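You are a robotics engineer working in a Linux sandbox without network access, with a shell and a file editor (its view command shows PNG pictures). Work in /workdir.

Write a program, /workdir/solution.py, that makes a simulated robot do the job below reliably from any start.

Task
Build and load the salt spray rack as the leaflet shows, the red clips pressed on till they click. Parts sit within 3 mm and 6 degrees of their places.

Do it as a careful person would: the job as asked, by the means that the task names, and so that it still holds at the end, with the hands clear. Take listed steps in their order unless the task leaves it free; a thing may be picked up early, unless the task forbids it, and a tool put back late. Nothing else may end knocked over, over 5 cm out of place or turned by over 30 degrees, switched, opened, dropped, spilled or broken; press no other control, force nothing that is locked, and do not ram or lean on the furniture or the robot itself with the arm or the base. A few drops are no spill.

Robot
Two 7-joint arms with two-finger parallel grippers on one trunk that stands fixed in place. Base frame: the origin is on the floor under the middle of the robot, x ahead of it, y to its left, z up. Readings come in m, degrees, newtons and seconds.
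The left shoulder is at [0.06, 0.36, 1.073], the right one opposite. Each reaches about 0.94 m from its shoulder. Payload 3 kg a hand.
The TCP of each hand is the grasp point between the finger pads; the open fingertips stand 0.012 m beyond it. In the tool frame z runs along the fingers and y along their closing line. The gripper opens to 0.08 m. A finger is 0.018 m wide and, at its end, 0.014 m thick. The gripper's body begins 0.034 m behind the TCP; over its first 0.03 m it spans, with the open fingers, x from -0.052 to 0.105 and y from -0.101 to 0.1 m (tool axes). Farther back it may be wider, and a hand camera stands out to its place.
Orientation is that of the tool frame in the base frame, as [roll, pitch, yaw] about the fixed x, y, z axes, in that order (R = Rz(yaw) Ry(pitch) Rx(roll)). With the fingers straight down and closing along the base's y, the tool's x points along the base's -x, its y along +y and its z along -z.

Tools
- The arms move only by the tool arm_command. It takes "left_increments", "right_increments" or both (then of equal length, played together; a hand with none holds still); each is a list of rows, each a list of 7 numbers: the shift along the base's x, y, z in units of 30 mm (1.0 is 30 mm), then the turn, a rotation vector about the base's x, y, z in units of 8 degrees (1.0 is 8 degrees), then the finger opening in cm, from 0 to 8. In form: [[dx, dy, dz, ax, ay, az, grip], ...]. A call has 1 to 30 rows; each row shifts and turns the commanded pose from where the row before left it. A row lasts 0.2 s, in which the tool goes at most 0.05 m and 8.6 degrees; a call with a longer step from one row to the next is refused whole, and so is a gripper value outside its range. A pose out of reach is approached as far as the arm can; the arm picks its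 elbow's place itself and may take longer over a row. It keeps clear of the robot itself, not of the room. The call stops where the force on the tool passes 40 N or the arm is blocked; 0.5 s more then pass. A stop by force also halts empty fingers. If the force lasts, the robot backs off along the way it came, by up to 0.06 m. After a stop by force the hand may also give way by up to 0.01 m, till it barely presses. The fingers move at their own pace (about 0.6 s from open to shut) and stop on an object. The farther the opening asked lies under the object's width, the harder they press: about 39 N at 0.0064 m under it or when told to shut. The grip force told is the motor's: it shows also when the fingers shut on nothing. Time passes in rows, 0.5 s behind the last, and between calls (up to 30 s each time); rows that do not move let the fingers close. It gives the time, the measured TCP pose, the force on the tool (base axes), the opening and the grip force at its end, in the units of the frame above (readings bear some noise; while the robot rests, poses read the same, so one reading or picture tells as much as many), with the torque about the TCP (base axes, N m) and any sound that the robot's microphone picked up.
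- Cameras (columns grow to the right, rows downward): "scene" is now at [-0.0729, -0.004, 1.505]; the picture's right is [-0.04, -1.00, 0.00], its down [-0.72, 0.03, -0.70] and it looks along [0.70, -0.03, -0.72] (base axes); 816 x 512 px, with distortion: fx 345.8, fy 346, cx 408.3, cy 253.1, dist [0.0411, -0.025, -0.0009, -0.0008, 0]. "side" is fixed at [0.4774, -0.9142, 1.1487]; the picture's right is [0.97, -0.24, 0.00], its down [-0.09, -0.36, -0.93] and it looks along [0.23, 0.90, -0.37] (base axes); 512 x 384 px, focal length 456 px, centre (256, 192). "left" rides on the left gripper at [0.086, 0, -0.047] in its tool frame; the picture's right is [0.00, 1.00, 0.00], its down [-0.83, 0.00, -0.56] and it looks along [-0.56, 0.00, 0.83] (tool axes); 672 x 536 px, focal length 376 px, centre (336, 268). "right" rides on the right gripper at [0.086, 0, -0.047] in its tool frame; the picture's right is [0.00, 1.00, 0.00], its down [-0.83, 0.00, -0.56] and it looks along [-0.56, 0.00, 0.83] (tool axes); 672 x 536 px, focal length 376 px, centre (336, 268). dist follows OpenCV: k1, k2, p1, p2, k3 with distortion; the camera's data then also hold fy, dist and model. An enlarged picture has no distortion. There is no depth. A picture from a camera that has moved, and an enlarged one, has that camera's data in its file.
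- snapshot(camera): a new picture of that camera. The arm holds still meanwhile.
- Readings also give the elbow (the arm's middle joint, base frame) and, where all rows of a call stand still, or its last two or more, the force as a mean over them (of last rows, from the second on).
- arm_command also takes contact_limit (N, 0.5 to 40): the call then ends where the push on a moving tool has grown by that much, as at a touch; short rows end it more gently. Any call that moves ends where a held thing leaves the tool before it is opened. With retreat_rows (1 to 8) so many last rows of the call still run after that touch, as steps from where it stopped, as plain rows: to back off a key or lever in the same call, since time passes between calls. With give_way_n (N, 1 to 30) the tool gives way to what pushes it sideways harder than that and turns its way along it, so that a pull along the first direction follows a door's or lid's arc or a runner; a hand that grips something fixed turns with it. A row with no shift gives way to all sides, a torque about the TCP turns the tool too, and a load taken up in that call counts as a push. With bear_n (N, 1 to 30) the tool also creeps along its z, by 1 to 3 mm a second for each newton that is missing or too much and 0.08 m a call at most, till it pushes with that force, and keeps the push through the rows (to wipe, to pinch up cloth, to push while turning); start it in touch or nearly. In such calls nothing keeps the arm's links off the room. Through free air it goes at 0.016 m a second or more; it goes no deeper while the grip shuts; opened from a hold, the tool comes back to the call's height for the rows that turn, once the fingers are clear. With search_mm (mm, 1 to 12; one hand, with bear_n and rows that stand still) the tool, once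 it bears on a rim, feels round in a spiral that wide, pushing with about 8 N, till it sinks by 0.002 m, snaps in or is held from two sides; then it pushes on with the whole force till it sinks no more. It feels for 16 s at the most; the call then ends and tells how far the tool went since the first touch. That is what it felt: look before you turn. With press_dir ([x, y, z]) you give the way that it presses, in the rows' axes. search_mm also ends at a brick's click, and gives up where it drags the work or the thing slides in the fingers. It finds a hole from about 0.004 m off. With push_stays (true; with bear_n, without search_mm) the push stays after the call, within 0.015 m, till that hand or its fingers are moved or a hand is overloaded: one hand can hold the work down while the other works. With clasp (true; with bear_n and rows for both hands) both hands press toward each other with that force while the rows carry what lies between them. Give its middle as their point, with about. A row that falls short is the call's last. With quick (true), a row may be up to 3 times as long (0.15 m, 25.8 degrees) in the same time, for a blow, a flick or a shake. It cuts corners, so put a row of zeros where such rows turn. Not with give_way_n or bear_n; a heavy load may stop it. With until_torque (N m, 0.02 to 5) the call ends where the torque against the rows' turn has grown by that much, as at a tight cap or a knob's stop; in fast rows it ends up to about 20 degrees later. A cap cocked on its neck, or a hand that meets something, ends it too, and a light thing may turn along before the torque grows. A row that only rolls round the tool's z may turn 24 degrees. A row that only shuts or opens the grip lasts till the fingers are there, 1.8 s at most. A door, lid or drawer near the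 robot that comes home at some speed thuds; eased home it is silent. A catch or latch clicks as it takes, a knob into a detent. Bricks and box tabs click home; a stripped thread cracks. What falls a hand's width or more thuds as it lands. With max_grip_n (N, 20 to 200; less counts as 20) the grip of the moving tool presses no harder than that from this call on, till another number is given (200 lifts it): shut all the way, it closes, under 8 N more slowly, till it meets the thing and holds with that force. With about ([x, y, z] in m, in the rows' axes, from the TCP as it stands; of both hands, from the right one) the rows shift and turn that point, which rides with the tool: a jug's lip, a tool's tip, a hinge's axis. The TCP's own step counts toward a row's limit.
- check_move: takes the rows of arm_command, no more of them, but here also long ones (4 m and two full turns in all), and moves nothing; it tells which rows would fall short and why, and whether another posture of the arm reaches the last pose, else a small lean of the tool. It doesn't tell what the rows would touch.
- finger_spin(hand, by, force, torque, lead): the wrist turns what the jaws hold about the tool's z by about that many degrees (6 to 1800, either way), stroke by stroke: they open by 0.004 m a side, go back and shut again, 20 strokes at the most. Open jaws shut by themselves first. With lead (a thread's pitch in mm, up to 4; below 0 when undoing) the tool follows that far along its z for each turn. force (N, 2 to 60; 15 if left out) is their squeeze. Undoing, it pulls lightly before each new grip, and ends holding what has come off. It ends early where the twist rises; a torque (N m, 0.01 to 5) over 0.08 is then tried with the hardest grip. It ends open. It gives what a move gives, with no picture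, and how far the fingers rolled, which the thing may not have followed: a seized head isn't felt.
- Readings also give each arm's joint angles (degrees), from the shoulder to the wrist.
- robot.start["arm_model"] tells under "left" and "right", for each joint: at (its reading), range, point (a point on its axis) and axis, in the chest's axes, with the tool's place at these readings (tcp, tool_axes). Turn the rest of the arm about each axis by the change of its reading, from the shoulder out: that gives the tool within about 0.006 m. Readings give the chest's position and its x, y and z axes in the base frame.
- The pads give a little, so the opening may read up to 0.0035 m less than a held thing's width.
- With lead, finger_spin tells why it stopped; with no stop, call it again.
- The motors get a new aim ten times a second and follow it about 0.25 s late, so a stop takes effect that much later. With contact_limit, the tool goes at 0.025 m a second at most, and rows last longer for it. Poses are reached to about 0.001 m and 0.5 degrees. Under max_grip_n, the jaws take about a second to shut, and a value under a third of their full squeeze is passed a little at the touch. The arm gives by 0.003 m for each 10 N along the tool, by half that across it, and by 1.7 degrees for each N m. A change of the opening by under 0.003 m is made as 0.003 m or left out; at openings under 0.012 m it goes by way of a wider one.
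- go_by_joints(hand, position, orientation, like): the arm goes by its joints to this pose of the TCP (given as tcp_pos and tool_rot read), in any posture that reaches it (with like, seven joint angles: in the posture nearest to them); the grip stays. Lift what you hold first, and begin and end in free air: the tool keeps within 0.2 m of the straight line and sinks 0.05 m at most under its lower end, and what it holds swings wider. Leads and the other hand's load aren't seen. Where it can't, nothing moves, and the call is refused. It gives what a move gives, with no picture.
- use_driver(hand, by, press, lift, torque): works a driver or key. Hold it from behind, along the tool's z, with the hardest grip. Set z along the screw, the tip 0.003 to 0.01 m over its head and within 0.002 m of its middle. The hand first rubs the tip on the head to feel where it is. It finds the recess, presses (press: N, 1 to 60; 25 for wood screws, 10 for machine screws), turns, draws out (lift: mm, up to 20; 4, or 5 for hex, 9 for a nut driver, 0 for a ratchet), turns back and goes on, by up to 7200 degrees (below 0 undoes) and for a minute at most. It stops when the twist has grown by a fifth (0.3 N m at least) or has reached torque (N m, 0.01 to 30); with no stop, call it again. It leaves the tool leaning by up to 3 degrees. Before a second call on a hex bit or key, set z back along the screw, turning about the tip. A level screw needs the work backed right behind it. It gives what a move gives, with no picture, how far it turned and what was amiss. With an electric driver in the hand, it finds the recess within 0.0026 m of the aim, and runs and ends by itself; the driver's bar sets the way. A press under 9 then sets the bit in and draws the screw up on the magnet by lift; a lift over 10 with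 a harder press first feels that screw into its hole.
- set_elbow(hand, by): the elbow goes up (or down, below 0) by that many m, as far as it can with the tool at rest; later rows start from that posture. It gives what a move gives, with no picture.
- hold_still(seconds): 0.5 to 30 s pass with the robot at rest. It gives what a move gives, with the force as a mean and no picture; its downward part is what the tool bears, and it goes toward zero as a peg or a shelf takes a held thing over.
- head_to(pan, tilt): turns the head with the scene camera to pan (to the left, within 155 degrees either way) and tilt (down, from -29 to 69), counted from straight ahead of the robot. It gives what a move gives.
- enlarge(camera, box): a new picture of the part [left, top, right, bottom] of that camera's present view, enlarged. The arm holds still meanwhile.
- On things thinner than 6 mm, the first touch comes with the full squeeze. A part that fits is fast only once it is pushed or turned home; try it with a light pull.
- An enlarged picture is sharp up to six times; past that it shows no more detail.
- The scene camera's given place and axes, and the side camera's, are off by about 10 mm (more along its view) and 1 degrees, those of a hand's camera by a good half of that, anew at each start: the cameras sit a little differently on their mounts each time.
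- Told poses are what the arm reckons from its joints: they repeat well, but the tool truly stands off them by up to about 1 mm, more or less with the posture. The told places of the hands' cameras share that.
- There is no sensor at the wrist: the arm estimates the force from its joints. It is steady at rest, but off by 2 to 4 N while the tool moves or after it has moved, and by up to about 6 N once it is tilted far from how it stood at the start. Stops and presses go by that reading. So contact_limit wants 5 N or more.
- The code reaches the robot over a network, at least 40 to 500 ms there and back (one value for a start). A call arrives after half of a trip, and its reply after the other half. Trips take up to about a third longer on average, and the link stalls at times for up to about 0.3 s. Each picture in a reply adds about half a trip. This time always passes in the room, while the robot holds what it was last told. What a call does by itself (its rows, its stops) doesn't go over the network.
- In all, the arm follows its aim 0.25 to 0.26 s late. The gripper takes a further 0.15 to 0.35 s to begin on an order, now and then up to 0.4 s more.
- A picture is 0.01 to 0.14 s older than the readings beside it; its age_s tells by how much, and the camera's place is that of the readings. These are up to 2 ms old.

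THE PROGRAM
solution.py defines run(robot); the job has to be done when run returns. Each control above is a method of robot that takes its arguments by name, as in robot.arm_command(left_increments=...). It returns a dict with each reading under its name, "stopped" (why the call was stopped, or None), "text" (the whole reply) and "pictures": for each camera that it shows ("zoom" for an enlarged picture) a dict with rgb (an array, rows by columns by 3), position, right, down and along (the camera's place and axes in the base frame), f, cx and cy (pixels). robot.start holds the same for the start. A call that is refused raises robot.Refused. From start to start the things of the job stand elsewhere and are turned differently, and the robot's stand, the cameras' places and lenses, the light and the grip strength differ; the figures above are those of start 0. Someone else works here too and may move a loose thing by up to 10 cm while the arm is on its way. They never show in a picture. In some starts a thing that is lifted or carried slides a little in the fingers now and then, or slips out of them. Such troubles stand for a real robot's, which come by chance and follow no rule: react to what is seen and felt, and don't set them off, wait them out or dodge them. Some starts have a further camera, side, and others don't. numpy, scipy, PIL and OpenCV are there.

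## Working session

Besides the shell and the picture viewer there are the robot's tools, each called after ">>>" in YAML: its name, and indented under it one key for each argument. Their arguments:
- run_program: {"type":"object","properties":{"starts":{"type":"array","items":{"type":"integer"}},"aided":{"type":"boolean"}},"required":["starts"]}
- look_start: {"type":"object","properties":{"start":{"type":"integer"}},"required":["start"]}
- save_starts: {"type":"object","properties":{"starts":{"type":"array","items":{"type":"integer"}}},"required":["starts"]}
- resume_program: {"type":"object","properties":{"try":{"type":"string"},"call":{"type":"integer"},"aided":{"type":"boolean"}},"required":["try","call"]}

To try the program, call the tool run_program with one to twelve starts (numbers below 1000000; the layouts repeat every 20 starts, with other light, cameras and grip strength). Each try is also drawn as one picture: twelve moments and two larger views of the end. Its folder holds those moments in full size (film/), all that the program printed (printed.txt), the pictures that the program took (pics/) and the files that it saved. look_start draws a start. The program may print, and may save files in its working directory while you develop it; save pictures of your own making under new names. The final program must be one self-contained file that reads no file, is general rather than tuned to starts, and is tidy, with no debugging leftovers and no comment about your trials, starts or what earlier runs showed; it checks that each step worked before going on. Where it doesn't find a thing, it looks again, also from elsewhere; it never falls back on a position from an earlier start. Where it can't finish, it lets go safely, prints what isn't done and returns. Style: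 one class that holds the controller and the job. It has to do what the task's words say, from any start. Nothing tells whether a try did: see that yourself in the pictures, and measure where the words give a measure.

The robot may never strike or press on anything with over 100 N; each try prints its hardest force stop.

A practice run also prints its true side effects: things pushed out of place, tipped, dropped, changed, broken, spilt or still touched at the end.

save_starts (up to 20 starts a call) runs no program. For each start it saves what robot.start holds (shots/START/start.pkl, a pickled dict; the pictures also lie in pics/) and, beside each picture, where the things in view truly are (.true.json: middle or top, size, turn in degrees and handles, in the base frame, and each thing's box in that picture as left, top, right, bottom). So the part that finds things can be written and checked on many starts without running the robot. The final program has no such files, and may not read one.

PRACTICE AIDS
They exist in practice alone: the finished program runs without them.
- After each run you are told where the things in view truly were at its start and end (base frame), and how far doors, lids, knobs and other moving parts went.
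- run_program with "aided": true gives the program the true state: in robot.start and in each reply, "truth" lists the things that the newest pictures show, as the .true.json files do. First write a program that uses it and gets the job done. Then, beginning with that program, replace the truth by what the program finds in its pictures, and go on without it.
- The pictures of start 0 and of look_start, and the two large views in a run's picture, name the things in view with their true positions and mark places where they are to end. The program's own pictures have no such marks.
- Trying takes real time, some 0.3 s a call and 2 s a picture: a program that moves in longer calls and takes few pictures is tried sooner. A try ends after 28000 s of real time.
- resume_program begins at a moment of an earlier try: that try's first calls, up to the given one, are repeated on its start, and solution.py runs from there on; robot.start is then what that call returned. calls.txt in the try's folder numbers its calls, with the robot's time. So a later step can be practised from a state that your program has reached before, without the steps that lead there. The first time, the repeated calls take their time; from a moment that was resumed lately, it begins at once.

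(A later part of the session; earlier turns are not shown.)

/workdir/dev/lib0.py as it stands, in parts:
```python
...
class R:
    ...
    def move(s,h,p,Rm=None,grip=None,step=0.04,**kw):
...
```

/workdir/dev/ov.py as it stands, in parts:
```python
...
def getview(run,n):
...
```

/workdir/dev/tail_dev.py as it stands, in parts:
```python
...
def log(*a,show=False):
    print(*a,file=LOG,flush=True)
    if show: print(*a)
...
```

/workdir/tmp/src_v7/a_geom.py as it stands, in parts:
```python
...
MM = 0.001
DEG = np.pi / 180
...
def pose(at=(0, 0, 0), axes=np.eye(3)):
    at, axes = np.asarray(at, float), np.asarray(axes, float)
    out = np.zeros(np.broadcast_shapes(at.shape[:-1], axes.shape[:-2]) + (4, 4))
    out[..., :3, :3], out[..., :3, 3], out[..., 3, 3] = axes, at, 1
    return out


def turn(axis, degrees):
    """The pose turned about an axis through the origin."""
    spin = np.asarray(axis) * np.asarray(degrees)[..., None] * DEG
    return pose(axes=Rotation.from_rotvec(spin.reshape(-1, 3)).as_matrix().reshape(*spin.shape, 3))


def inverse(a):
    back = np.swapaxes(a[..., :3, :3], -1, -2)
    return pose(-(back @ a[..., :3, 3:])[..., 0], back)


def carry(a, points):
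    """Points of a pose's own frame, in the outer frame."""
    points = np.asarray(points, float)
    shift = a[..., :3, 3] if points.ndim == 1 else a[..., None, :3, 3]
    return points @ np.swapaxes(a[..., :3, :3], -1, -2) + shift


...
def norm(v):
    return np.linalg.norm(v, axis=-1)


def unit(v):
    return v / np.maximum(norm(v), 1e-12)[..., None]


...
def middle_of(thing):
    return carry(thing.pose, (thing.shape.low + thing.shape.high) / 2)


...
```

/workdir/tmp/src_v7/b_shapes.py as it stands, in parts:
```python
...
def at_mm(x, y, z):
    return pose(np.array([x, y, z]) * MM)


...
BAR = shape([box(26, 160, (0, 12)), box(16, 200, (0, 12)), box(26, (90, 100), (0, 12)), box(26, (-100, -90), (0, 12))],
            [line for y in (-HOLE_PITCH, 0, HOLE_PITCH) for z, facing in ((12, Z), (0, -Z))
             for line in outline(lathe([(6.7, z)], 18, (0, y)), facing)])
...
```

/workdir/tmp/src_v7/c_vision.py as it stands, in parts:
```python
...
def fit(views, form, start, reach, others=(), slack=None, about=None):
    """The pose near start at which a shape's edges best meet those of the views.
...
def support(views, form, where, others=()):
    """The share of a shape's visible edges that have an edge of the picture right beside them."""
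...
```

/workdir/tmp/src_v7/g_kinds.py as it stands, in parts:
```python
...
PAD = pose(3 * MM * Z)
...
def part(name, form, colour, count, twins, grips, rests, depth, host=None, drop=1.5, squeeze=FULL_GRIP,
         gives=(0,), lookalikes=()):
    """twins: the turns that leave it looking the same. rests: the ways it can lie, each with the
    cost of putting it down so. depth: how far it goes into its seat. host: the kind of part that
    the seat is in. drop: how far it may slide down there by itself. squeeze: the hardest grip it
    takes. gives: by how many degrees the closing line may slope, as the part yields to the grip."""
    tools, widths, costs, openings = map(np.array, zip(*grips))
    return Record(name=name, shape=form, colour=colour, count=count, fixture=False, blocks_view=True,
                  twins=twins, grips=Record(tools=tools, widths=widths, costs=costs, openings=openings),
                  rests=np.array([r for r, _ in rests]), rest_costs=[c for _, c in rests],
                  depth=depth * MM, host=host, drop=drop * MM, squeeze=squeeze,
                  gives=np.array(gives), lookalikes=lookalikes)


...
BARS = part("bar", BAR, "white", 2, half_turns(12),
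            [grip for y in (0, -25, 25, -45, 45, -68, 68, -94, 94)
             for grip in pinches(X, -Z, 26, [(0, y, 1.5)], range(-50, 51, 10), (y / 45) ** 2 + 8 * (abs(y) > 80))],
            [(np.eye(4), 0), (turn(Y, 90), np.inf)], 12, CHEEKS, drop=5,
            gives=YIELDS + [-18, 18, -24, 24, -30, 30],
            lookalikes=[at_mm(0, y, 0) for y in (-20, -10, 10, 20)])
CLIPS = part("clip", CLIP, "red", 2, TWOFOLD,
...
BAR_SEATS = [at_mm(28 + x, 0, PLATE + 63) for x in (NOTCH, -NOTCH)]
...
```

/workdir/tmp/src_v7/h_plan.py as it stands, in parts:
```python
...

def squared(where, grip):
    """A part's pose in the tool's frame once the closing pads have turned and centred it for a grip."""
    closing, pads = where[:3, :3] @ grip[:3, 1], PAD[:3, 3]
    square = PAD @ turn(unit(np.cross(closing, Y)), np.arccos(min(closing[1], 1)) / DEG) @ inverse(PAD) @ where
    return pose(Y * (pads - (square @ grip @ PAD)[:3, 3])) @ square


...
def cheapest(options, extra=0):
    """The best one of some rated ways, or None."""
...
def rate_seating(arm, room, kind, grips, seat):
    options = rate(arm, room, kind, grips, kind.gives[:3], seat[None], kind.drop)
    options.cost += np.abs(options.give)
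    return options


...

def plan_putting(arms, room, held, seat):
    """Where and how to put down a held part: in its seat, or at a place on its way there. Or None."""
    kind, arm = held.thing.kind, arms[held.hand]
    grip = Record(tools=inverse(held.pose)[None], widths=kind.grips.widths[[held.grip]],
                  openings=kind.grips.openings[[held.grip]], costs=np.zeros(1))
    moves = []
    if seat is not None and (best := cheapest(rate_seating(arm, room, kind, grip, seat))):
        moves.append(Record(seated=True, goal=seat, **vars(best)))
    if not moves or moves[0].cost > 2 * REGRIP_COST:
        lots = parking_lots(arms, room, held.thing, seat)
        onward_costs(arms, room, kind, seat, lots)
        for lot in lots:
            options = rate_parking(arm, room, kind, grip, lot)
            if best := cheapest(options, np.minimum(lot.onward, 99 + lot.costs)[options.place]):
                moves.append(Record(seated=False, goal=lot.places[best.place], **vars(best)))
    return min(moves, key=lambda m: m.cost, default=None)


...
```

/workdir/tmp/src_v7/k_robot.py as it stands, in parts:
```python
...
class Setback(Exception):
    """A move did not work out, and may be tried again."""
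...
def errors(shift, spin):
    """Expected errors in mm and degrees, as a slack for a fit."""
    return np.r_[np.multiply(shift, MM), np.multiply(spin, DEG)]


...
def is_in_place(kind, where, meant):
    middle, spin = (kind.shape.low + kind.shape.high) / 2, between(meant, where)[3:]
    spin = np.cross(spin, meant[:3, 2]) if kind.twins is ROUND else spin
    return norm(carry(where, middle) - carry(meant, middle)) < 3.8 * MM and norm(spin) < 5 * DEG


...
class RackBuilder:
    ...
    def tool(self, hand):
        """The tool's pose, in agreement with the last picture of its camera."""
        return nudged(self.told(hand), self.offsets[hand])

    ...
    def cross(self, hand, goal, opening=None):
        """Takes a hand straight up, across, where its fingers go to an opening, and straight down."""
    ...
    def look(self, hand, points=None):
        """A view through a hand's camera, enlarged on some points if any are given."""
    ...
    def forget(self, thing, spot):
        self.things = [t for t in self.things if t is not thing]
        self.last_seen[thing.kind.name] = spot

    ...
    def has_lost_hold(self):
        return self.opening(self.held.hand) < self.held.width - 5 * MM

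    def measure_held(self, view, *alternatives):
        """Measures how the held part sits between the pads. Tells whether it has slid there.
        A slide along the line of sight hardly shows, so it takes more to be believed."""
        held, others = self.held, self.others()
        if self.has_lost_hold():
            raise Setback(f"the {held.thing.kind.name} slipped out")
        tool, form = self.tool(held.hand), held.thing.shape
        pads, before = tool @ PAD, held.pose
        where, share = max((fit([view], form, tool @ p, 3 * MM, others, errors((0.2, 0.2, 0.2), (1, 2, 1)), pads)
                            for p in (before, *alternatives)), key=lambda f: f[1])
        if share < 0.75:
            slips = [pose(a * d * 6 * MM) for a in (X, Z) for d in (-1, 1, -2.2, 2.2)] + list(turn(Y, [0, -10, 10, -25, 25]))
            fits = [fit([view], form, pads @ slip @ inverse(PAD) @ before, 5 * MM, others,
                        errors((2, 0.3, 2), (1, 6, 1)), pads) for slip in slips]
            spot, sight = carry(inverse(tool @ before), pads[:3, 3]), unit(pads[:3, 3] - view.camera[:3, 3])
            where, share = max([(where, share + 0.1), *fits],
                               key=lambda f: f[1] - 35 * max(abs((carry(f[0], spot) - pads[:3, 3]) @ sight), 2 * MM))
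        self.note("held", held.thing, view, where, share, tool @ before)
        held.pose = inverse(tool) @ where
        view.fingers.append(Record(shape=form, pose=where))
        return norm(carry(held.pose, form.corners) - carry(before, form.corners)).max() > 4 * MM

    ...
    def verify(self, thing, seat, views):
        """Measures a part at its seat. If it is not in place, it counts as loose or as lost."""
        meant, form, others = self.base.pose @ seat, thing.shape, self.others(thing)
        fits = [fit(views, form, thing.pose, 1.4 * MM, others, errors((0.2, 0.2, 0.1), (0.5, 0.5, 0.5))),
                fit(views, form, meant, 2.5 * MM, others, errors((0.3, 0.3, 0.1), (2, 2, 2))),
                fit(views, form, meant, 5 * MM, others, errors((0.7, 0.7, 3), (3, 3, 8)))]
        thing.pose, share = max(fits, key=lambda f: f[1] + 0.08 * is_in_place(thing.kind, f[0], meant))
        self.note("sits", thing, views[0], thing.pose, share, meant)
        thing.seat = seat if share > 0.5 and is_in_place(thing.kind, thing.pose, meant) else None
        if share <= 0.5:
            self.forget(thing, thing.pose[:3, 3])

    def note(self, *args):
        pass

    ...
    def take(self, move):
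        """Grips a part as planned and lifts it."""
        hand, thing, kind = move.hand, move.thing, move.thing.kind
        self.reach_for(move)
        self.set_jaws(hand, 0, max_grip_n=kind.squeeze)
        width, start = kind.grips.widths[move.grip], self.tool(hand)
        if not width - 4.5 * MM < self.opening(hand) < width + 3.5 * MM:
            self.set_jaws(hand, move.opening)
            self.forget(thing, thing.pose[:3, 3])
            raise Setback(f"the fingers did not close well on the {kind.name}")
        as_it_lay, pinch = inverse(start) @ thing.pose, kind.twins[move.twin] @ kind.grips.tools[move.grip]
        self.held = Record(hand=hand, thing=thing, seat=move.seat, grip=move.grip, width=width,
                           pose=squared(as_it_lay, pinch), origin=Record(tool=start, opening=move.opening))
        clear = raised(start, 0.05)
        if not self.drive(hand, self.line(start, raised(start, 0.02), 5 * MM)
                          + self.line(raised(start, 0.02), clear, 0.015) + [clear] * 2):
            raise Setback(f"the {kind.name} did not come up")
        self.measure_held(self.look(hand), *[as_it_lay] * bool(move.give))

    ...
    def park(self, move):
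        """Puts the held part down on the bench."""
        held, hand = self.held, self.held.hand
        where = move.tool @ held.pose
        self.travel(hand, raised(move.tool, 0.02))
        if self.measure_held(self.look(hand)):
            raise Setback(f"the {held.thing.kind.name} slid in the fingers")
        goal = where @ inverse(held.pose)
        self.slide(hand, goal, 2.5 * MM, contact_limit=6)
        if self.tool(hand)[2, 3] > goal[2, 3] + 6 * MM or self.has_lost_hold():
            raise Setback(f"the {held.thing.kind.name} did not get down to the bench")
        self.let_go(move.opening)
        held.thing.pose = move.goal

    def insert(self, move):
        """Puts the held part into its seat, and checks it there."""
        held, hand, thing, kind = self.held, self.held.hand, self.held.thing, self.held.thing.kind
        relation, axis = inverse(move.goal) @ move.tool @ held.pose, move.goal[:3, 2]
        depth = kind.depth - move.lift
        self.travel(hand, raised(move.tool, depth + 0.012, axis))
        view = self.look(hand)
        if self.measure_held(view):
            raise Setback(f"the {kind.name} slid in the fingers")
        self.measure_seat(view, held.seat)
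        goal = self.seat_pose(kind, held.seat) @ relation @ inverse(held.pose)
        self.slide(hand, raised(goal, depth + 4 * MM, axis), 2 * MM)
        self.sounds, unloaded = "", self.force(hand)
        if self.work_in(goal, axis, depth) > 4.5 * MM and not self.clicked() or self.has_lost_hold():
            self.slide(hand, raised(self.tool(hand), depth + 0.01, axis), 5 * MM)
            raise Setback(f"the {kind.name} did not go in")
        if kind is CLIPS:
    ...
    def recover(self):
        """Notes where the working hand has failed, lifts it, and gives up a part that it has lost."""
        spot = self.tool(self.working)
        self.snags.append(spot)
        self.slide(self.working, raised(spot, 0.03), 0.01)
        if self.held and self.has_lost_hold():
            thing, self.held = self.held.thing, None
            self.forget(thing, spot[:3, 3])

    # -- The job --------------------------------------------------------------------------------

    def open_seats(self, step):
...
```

View /workdir/tmp/a.png

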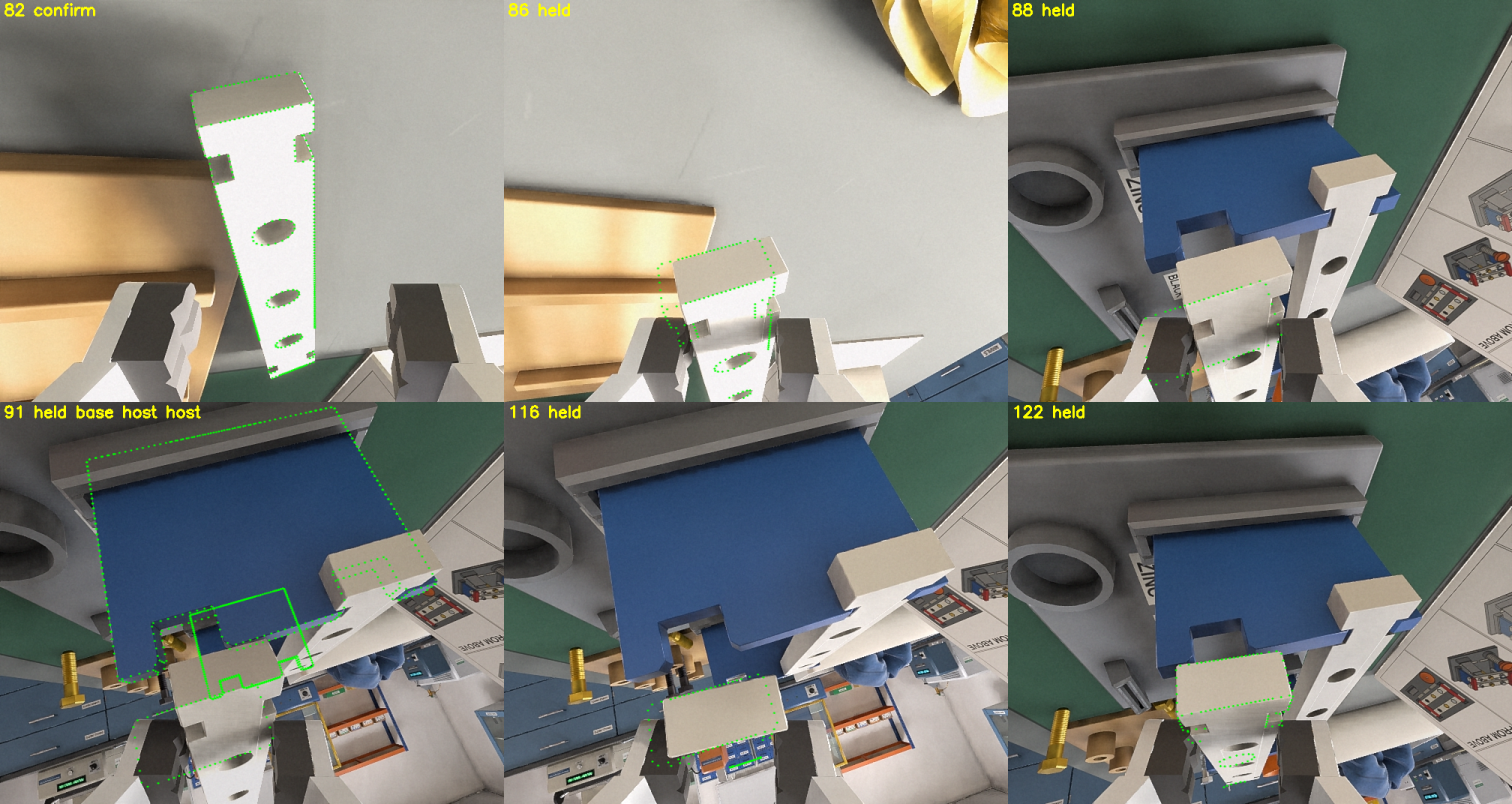

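```bash
cd /workdir; awk '/CHECKPOINT 81/,/CHECKPOINT 132/' runs/028_start106/log.txt | sed 's/ j \[[^]]*\]//' | grep -v "look" | cut -c1-170; cd dev; OMP_NUM_THREADS=1 python ov.py 028_start106 90 109 117 125
```

```text
CHECKPOINT 81
TAKE left bar cost 4.0 lean 17 give 4 lift 0.0 open 34 at [0.878 0.255 0.765]
  #82 218s arm_c l n=28  pos [0.8784, 0.2563, 0.7948] F [-0.9, -1.8, -0.3] op 0.0342 gf 0.1 |   
   confirm bar share 0.95 moved [0.2 0.3 0.6] [-0.7  0.8  0.1]
  #84 220s arm_c l n=8 {'contact_limit': 7} pos [0.8782, 0.2546, 0.7646] F [-0.6, -0.4, -0.7] op 0.0342 gf 0.1 |   
  #85 222s arm_c l n=1 {'max_grip_n': 200} pos [0.8782, 0.2546, 0.7647] F [-0.7, -0.3, -0.5] op 0.0254 gf 48.2 |   
  #86 224s arm_c l n=10  pos [0.8782, 0.2544, 0.815] F [-0.6, -0.5, -2.3] op 0.0254 gf 48.1 |   
   held bar share 0.90 moved [-0.4 -0.4  0.8] [-2.1  1.8 -0.3]
PUT  seat cost 1.9 lean 20 give 0 lift 0.0 open 34 at [0.792 0.046 0.833]
  #88 228s arm_c l n=13  pos [0.7916, 0.0465, 0.856] F [-1.2, -0.1, -1.2] op 0.0254 gf 47.9 |   
   held bar share 0.90 moved [-0.   0.1  0.1] [-0.   0.4 -0.1]
   base base share 0.90 moved [ 0.4 -0.  -0.1] [-0.  0. -0.]
   host cheek share 0.88 moved [-0.1 -0.2 -0.1] [-0.2  0.2 -0.4]
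   host cheek share 0.27 moved [-1.1 -0.  -0.2] [ 0.  -0.1 -0. ]
  #90 230s arm_c l n=5  pos [0.7926, 0.0466, 0.8478] F [-1.4, 0.2, -0.8] op 0.0254 gf 47.9 |   
  #91 232s arm_c l n=8 {'contact_limit': 10} pos [0.7928, 0.046, 0.8432] F [-1.2, 0.4, -0.3] op 0.0254 gf 48.1 | stopped in row 6 (left hand): the force on the tool chang
   inserted short 11.1 miss [ -0.4  -0.1 -11.1] [ 0.5  0.3 -0.1]
  #92 234s arm_c l n=6 {'contact_limit': 10} pos [0.7932, 0.0463, 0.8435] F [-2.0, 0.6, 1.2] op 0.0254 gf 48.7 | stopped in row 4 (left hand): the force on the tool chang
   inserted short 11.4 miss [ -0.4  -0.3 -11.4] [ 0.3 -0.1 -0.1]
  #93 235s arm_c l n=5  pos [0.7917, 0.0471, 0.8461] F [-1.0, 0.5, -1.5] op 0.0254 gf 47.4 |   
  #94 237s arm_c l n=7 {'contact_limit': 10} pos [0.7921, 0.0469, 0.8445] F [-1.6, 0.3, -1.0] op 0.0254 gf 47.8 | stopped in row 5 (left hand): the force on the tool chan
   inserted short 12.4 miss [  0.3   0.2 -12.4] [-0.2  0.1 -0.1]
  #95 239s arm_c l n=6 {'contact_limit': 10} pos [0.7923, 0.0465, 0.8354] F [-3.0, 0.7, 7.1] op 0.0253 gf 47.7 |   
   inserted short 3.3 miss [-0.2  0.4 -3.3] [ 0.5 -0.   0. ]
  #96 240s arm_c l n=2  pos [0.7922, 0.0472, 0.8362] F [-1.1, -0.1, 0.8] op 0.0253 gf 48.3 |   
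  #97 242s arm_c l n=1  pos [0.7921, 0.0472, 0.8359] F [-1.1, 0.4, -0.7] op 0.0343 gf 0.0 |   
  #98 243s arm_c l n=4  pos [0.7923, 0.0472, 0.8658] F [-1.7, -0.8, -0.9] op 0.0343 gf 0.0 |   
   base base share 0.88 moved [ 0.   0.  -0.1] [-0.   0.1 -0. ]
   sits bar share 0.61 moved [1.4 1.4 0.1] [0.4 1.3 0.9]
CHECKPOINT 99
TAKE left clip cost 25.1 lean 30 give 0 lift 0.0 open 19 at [0.716 0.438 0.761]
  #100 264s arm_c l n=21  pos [0.7155, 0.4391, 0.7909] F [-2.0, -2.4, -1.9] op 0.0182 gf 0.1 |   
   confirm clip share 0.93 moved [ 1.3 -0.3  0.6] [ 0.1 -0.1  0.2]
  #102 267s arm_c l n=8 {'contact_limit': 7} pos [0.7178, 0.4372, 0.7621] F [-1.6, -2.4, -1.6] op 0.0182 gf 0.1 |   
  #103 268s arm_c l n=1 {'max_grip_n': 200} pos [0.7178, 0.4372, 0.762] F [-1.6, -2.2, -1.7] op 0.0098 gf 47.7 |   
  #104 271s arm_c l n=10  pos [0.7172, 0.4373, 0.8117] F [-2.1, -1.9, -2.3] op 0.0098 gf 48.2 |   
   held clip share 0.85 moved [0.1 0.2 0.7] [ 0.1 -0.3  0.5]
PUT  park cost 18.5 lean 60 give 0 lift 0.0 open 19 at [0.661 0.427 0.81 ]
  #106 281s arm_c l n=27  pos [0.6616, 0.4269, 0.8297] F [-5.0, -1.3, -2.1] op 0.0098 gf 47.9 |   
   held clip share 0.76 moved [-0.1  0.1  0.3] [ 0.3  0.4 -0.1]
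  #108 284s arm_c l n=10 {'contact_limit': 6} pos [0.6605, 0.4268, 0.8098] F [-4.4, -1.0, -2.6] op 0.0098 gf 47.9 |   
  #109 286s arm_c l n=1  pos [0.6605, 0.4268, 0.8098] F [-4.4, -1.1, -2.5] op 0.019 gf 0.2 |   
  #110 287s arm_c l n=5  pos [0.6606, 0.4267, 0.8534] F [-3.8, -1.8, -3.4] op 0.019 gf 0.1 |   
CHECKPOINT 110
TAKE left clip cost 3.9 lean 45 give 0 lift 0.0 open 24 at [0.665 0.44  0.784]
  #111 298s arm_c l n=26  pos [0.6646, 0.4405, 0.8552] F [-0.7, -1.4, 0.1] op 0.0239 gf 0.1 |   
   confirm clip share 0.87 moved [-0.1  0.1  0.1] [ 0.  -0.   0.8]
  #113 302s arm_c l n=18 {'contact_limit': 7} pos [0.665, 0.4412, 0.7841] F [-1.9, -1.2, -0.4] op 0.0239 gf 0.0 |   
  #114 304s arm_c l n=1 {'max_grip_n': 200} pos [0.6651, 0.4412, 0.7842] F [-1.5, -1.3, -0.4] op 0.0156 gf 48.1 |   
  #115 306s arm_c l n=10  pos [0.665, 0.4409, 0.8345] F [-0.9, -0.1, -0.7] op 0.0156 gf 48.0 |   
   held clip share 0.84 moved [ 0.4 -0.1  0.1] [ 0.1 -0.3  0.1]
PUT  seat cost 2.1 lean 45 give 0 lift 0.0 open 24 at [ 0.818 -0.084  0.839]
  #117 312s arm_c l n=24  pos [0.8177, -0.0844, 0.8597] F [-1.0, -1.6, -3.2] op 0.0156 gf 48.2 |   
   held clip share 0.77 moved [-0.1  0.   0.3] [-0.2 -0.3  0.2]
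   base base share 0.62 moved [ 0.3 -0.4 -0.5] [ 0.1 -0.1  0. ]
   host cheek share 0.84 moved [ 0.4 -0.1 -0. ] [-0.   0.1  0.1]
  #119 315s arm_c l n=6  pos [0.8182, -0.0857, 0.8515] F [-0.3, -2.3, -1.4] op 0.0156 gf 47.8 |   
  #120 316s arm_c l n=7 {'contact_limit': 10} pos [0.8181, -0.0859, 0.8515] F [-0.3, -2.6, -1.8] op 0.0155 gf 47.9 | stopped in row 5 (left hand): the force on the tool c
   inserted short 14.0 miss [ -0.    0.7 -14. ] [ 0.1  0.3 -0. ]
  #121 318s arm_c l n=7 {'contact_limit': 10} pos [0.8181, -0.0865, 0.8517] F [-1.2, -2.4, -2.0] op 0.0155 gf 47.9 | stopped in row 5 (left hand): the force on the tool c
   inserted short 14.2 miss [ -0.    0.6 -14.2] [ 0.1 -0.2  0.1]
  #122 335s arm_c l n=2 {'bear_n': 9, 'search_mm': 4, 'press_dir': [-0.0020824386993172454, -0.0022595632304615457, -0.9999952789003912]} pos [0.8202, -0.0876, 0.8482] F 
   inserted short 10.7 miss [ -2.1   2.4 -10.7] [-0.3  0.4 -0.2]
  #123 337s arm_c l n=5  pos [0.8213, -0.086, 0.8623] F [-1.6, -2.3, -2.4] op 0.0155 gf 47.9 |   
SETBACK #123 the clip did not go in
  #124 339s arm_c l n=5  pos [0.8213, -0.0856, 0.8929] F [-1.5, -2.1, -2.6] op 0.0155 gf 48.1 |   
PUT  seat cost 10.9 lean 44 give 0 lift 0.0 open 24 at [ 0.818 -0.085  0.838]
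  #125 341s arm_c l n=7  pos [0.8182, -0.0853, 0.8582] F [-1.4, -1.8, -2.3] op 0.0155 gf 47.9 |   
   held clip share 0.83 moved [-0.   0.1 -0.1] [0.6 0.1 0.2]
   base base share 0.84 moved [ 0.9  0.3 -0.2] [-0.1  0.1 -0. ]
   host cheek share 0.92 moved [-0.1  0.2  0. ] [-0.6  0.2 -0.6]
  #127 343s arm_c l n=5  pos [0.8188, -0.0849, 0.851] F [-1.1, -1.8, -2.3] op 0.0155 gf 47.5 |   
  #128 345s arm_c l n=7 {'contact_limit': 10} pos [0.8179, -0.0851, 0.8403] F [-5.7, -2.0, 3.0] op 0.0155 gf 47.9 |   
   inserted short 2.8 miss [ 0.8  0.6 -2.8] [0.  0.3 0. ]
  #129 348s arm_c l n=22 {'contact_limit': 30} pos [0.8175, -0.0875, 0.8392] F [-5.7, 0.7, 1.1] op 0.0155 gf 47.6 | stopped in row 13 (left hand): the force on the tool c
  #130 351s arm_c l n=1  pos [0.8175, -0.0867, 0.8394] F [-1.8, -2.2, -1.5] op 0.0235 gf 0.1 |   
  #131 352s arm_c l n=4  pos [0.8185, -0.088, 0.8691] F [-1.8, -1.6, -2.9] op 0.0235 gf 0.0 |   
   base base share 0.92 moved [-2.1 -0.6  0.7] [ 0.1 -0.1  0.1]
CHECKPOINT 132
```

View /workdir/tmp/a.png

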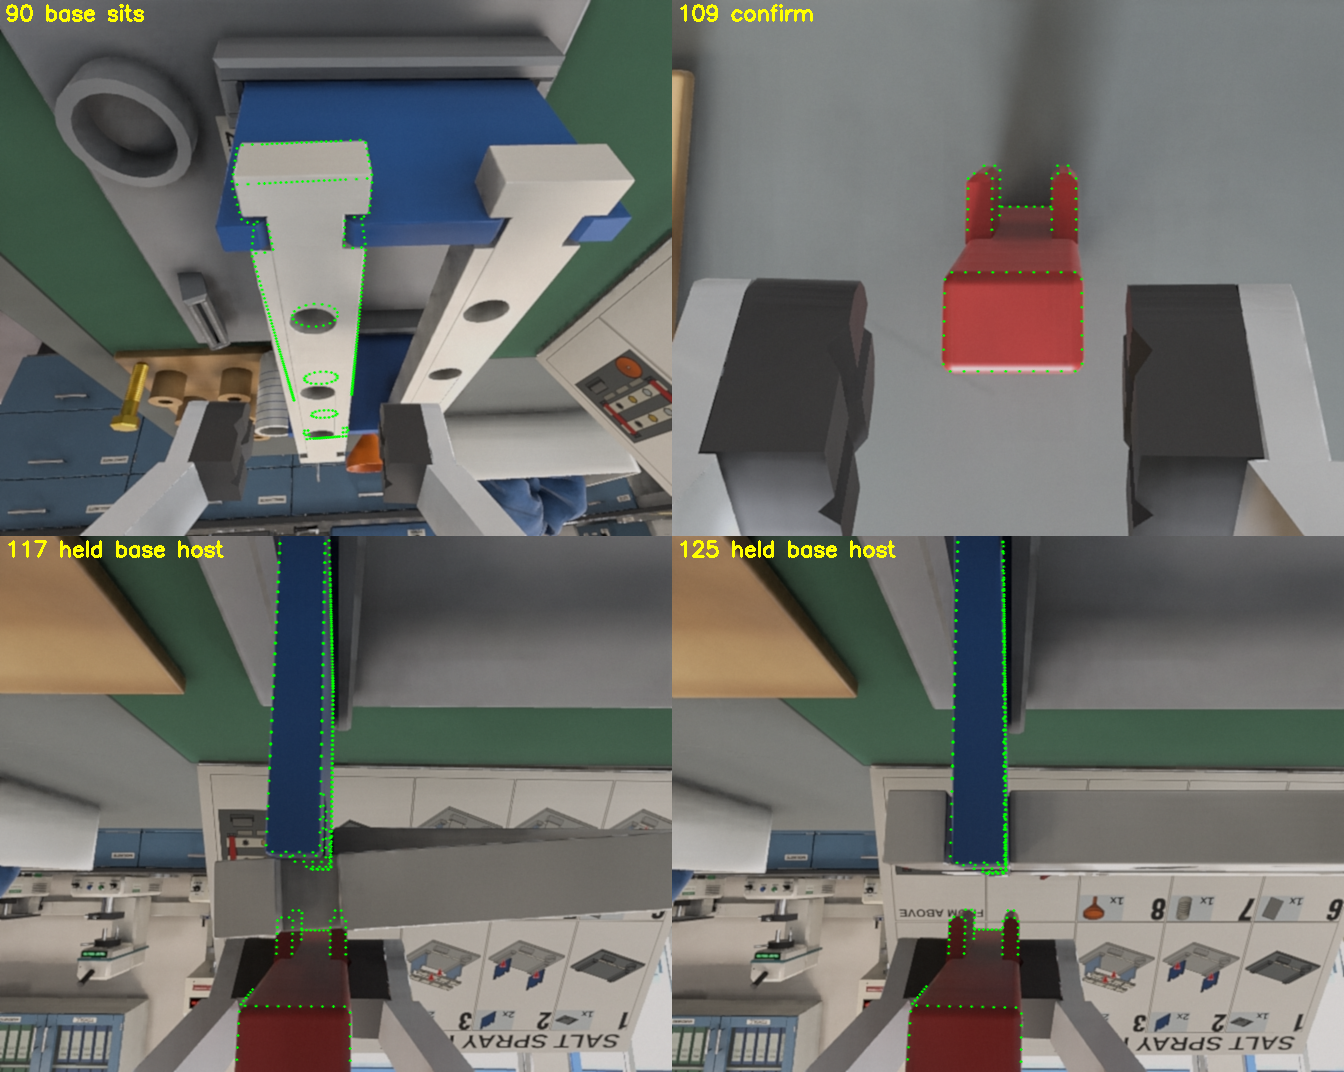

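```bash
cd /workdir; python - <<'E'
p='src/g_kinds.py'; s=open(p).read()
def rep(a,b):
    global s
    assert s.count(a)==1,a
    s=s.replace(a,b)
rep("gives=(0,), lookalikes=()):","gives=(0,), lookalikes=(), perches=()):")
rep('''gives: by how many degrees the closing line may slope, as the part yields to the grip."""''',
'''gives: by how many degrees the closing line may slope, as the part yields to the grip.
    lookalikes: poses that it is easily mistaken for. perches: poses in which it can hang over its seat."""''')
rep("gives=np.array(gives), lookalikes=lookalikes)","gives=np.array(gives), lookalikes=lookalikes, perches=perches)")
rep("lookalikes=[at_mm(0, y, 0) for y in (-20, -10, 10, 20)])","""lookalikes=[at_mm(0, y, 0) for y in (-20, -10, 10, 20)],
            perches=[at_mm(0, 0, 12), *(at_mm(0, 0, 6) @ turn(X, [-4, 4]))])""")
open(p,'w').write(s)

p='src/h_plan.py'; s=open(p).read()
rep('''def squared(where, grip):
    """A part's pose in the tool's frame once the closing pads have turned and centred it for a grip."""
    closing, pads = where[:3, :3] @ grip[:3, 1], PAD[:3, 3]
    square = PAD @ turn(unit(np.cross(closing, Y)), np.arccos(min(closing[1], 1)) / DEG) @ inverse(PAD) @ where
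''','''def squared(where, grip, share):
    """A part's pose in the tool's frame once the closing pads have centred it for a grip, and
    turned it a share of the way to it."""
    closing, pads = where[:3, :3] @ grip[:3, 1], PAD[:3, 3]
    square = PAD @ turn(unit(np.cross(closing, Y)), share * np.arccos(min(closing[1], 1)) / DEG) @ inverse(PAD) @ where
''')
rep('''def plan_putting(arms, room, held, seat):
    """Where and how to put down a held part: in its seat, or at a place on its way there. Or None."""''',
'''def is_held_well(held):
    """Whether a held part's pose is known well enough to seat it. Each setback raises the bar."""
    return held.share > 0.52 + 0.12 * held.setbacks


def plan_putting(arms, room, held, seat):
    """Where and how to put down a held part: in its seat, or at a place on its way there. Or None."""''')
rep("    if seat is not None and (best := cheapest(rate_seating(arm, room, kind, grip, seat))):","    if seat is not None and is_held_well(held) and (best := cheapest(rate_seating(arm, room, kind, grip, seat))):")
open(p,'w').write(s)

p='src/k_robot.py'; s=open(p).read()
a=s.index("        where, share = max((fit([view], form, tool @ p, 3 * MM"); b=s.index('        self.note("held"')
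s=s[:a]+'''        fits = [fit([view], form, tool @ before, 3 * MM, others, errors((0.2, 0.2, 0.2), (1, 2, 1)), pads)]
        fits += [fit([view], form, tool @ p, 4 * MM, others, errors((0.4, 1.5, 0.4), (3, 2, 3)), pads) for p in alternatives]
        where, share = max(fits, key=lambda f: f[1])
        if share < 0.75:
            slips = [pose(a * d * MM) for a in (X, Z) for d in (-6, 6, -13, 13)] + list(turn(Y, [0, -10, 10, -25, 25]))
            spot, sight = carry(inverse(tool @ before), pads[:3, 3]), unit(pads[:3, 3] - view.camera[:3, 3])
            least = max(share + 0.1, 0.62)
            for slip in slips:
                slid = fit([view], form, pads @ slip @ inverse(PAD) @ before, 5 * MM, others, errors((2, 0.3, 2), (1, 6, 1)), pads)
                credit = slid[1] - 35 * max(abs((carry(slid[0], spot) - pads[:3, 3]) @ sight) - 2 * MM, 0)
                if credit > least:
                    (where, share), least = slid, credit
'''+s[b:]
rep("        held.pose = inverse(tool) @ where\n","        held.pose, held.share = inverse(tool) @ where, share\n")
rep('''                           pose=squared(as_it_lay, pinch), origin=Record(tool=start, opening=move.opening))''',
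'''                           pose=squared(as_it_lay, pinch, 1), share=0, setbacks=0,
                           origin=Record(tool=start, opening=move.opening))''')
rep("self.measure_held(self.look(hand), *[as_it_lay] * bool(move.give))","self.measure_held(self.look(hand), *[squared(as_it_lay, pinch, share) for share in (0, 0.5) if move.give])")
rep('''        if self.tool(hand)[2, 3] > goal[2, 3] + 6 * MM or self.has_lost_hold():''','''        if self.tool(hand)[2, 3] > goal[2, 3] + 6 * MM and held.setbacks < 3 or self.has_lost_hold():''')
rep('''        if self.measure_held(view):
            raise Setback(f"the {kind.name} slid in the fingers")''','''        if self.measure_held(view) or not is_held_well(held):
            raise Setback(f"the {kind.name} slid in the fingers")''')
rep('''            self.forget(thing, spot[:3, 3])
''','''            self.forget(thing, spot[:3, 3])
        elif self.held:
            self.held.setbacks += 1
''')
rep('''                fit(views, form, meant, 5 * MM, others, errors((0.7, 0.7, 3), (3, 3, 8)))]
''','''                fit(views, form, meant, 5 * MM, others, errors((0.7, 0.7, 3), (3, 3, 8))),
                *(fit(views, form, meant @ perch, 2.5 * MM, others, errors((0.5, 0.5, 0.5), (0.5, 2, 0.5)))
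                  for perch in thing.kind.perches)]
''')
rep("    return norm(carry(where, middle) - carry(meant, middle)) < 3.8 * MM and norm(spin) < 5 * DEG",
    "    return norm((carry(where, middle) - carry(meant, middle)) / (1, 1, 1.25)) < 3.6 * MM and norm(spin) < 5 * DEG")
open(p,'w').write(s)
E
python dev/build.py tail_dev; cd dev; cat > t36.py <<'E'
from ck import *
import re
part=int(sys.argv[1])
runs=sorted(glob.glob('/workdir/runs/01[6-9]_*')+glob.glob('/workdir/runs/02[1-8]_*'))[part::2]
for run in runs:
    if not os.path.exists(run+'/log.txt'): continue
    L=open(run+'/log.txt').read().split('\n'); out=[]
    for l in L:
        m=re.match(r'\s+#(\d+) look',l); n=int(m[1]) if m else None if l.startswith('xx') else globals().get('n')
        if not l.startswith('   sits bar'): continue
        v,d,things,fits=getview(run,n); base=[p for w,k,p in fits if w=='base'][0]; got=[p for w,k,p in fits if w=='sits'][0]
        meant=min((base@s for s in BAR_SEATS),key=lambda p:norm(p[:3,3]-got[:3,3]))
        ch=base@inverse(things[0].pose)
        for t in things:
            if t.seat is not None or t is things[0]: t.pose=ch@t.pose
        me=min([t for t in things if t.kind is BARS],key=lambda t:norm(middle_of(t)-carry(meant,6*MM*Z))); others=[t for t in things if t is not me]
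        s0=support([v],BAR,got,others)
        ps=[fit([v],BAR,meant@p,2.5*MM,others,errors((0.5,0.5,0.5),(0.5,2,0.5)))[1] for p in BARS.perches]
        out.append('%d: %.2f vs %.2f'%(n,s0,max(ps))+(' <<<' if max(ps)>s0-0.1 else ''))
    print(os.path.basename(run),' | '.join(out),flush=True)
E
(OMP_NUM_THREADS=1 python t36.py 0 > ../tmp/o1.txt 2>&1 &  OMP_NUM_THREADS=1 python t36.py 1 > ../tmp/o2.txt 2>&1; wait); cat ../tmp/o1.txt ../tmp/o2.txt | sort
```

```text
016_start24 82: 0.95 vs 0.64 | 98: 0.95 vs 0.58
016_start27 79: 0.95 vs 0.68 | 92: 0.94 vs 0.89 <<<
016_start30 80: 0.93 vs 0.64 | 93: 0.95 vs 0.68
016_start35 81: 0.95 vs 0.66 | 94: 0.95 vs 0.72
017_start20 80: 0.95 vs 0.57 | 93: 0.93 vs 0.55
017_start22 78: 0.94 vs 0.69
017_start31 102: 0.94 vs 0.53 | 135: 0.93 vs 0.52
017_start32 89: 0.96 vs 0.76 | 102: 0.97 vs 0.60
018_start41 128: 0.93 vs 0.76 | 155: 0.95 vs 0.47
018_start43 91: 0.95 vs 0.72 | 105: 0.96 vs 0.75
018_start54 
018_start56 92: 0.94 vs 0.59 | 155: 0.96 vs 0.66
018_start58 105: 0.96 vs 0.58
019_start61 111: 0.93 vs 0.55 | 172: 0.95 vs 0.70
019_start73 79: 0.95 vs 0.60 | 106: 0.95 vs 0.90 <<<
019_start74 81: 0.94 vs 0.64
019_start76 93: 0.94 vs 0.58
019_start78 119: 0.96 vs 0.52 | 155: 0.96 vs 0.75
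021_start65 186: 0.95 vs 0.61 | 199: 0.95 vs 0.58
021_start66 254: 0.95 vs 0.59 | 268: 0.95 vs 0.77
021_start77 96: 0.95 vs 0.61 | 126: 0.96 vs 0.75
021_start79 97: 0.95 vs 0.72 | 189: 0.95 vs 0.77
022_start85 133: 0.95 vs 0.69 | 157: 0.96 vs 0.58
022_start86 78: 0.95 vs 0.83 | 103: 0.94 vs 0.72
022_start88 104: 0.94 vs 0.64 | 117: 0.95 vs 0.59
022_start89 91: 0.95 vs 0.68 | 105: 0.96 vs 0.84
022_start94 84: 0.95 vs 0.78 | 119: 0.96 vs 0.70
025_start114 89: 0.95 vs 0.71 | 131: 0.96 vs 0.74
025_start116 95: 0.96 vs 0.60 | 174: 0.95 vs 0.76
025_start118 92: 0.95 vs 0.79 | 170: 0.95 vs 0.86 <<<
025_start97 80: 0.96 vs 0.62 | 93: 0.94 vs 0.74
025_start99 80: 0.96 vs 0.58 | 94: 0.94 vs 0.58
026_start114 
027_start118 
028_start101 82: 0.91 vs 0.56 | 127: 0.95 vs 0.66
028_start106 81: 0.95 vs 0.73 | 99: 0.61 vs 0.96 <<<
028_start108 91: 0.94 vs 0.56 | 104: 0.96 vs 0.57
028_start111 80: 0.95 vs 0.54 | 141: 0.95 vs 0.65
028_start112 81: 0.94 vs 0.67 | 94: 0.95 vs 0.56
```

```bash
cd /workdir; ls; ls src dev; wc -l src/*.py solution.py; cat tmp/cfg.json; cat dev/build.py; ls runs | tail -12
```

```text
dev
pics
runs
shots
solution.py
src
start0
tmp
dev:
ba.py
bt.py
build.py
ck.py
ev.py
ld.py
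lg.sh
lib0.py
m1.py
m2.py
m3.py
m4.py
m5.py
m6.py
m7.py
m8.py
mont.py
off.py
ov.py
ov2.py
ov3.py
ov4.py
p1.py
p2.py
rs.py
s.sh
sm.py
stage1.py
t1.py
t10.py
t11.py
t12.py
t13.py
t14.py
t15.py
t16.py
t17.py
t18.py
t19.py
t2.py
t20.py
t21.py
t22.py
t23.py
t24.py
t25.py
t26.py
t27.py
t28.py
t29.py
t3.py
t30.py
t31.py
t32.py
t33.py
t34.py
t35.py
t36.py
t4.py
t5.py
t6.py
t7.py
t8.py
t9.py
tail_dev.py
tail_survey.py
tr.py
util.py
v1.py
v2.py

src:
a_geom.py
b_shapes.py
c_vision.py
d_arm.py
e_relief.py
f_search.py
g_kinds.py
h_plan.py
k_robot.py
z_run.py
   201 src/a_geom.py
    98 src/b_shapes.py
   183 src/c_vision.py
    64 src/d_arm.py
    64 src/e_relief.py
   145 src/f_search.py
   120 src/g_kinds.py
   312 src/h_plan.py
   889 src/k_robot.py
    10 src/z_run.py
  2188 solution.py
  4274 total
{}
import sys,glob
src=''.join(open(f).read() for f in sorted(glob.glob('/workdir/src/*.py')))
for t in sys.argv[1:]: src+='\n\n'+open(f'/workdir/dev/{t}.py').read()
open('/workdir/solution.py','w').write(src)
025_start114
025_start116
025_start118
025_start97
025_start99
026_start114
027_start118
028_start101
028_start106
028_start108
028_start111
028_start112
```

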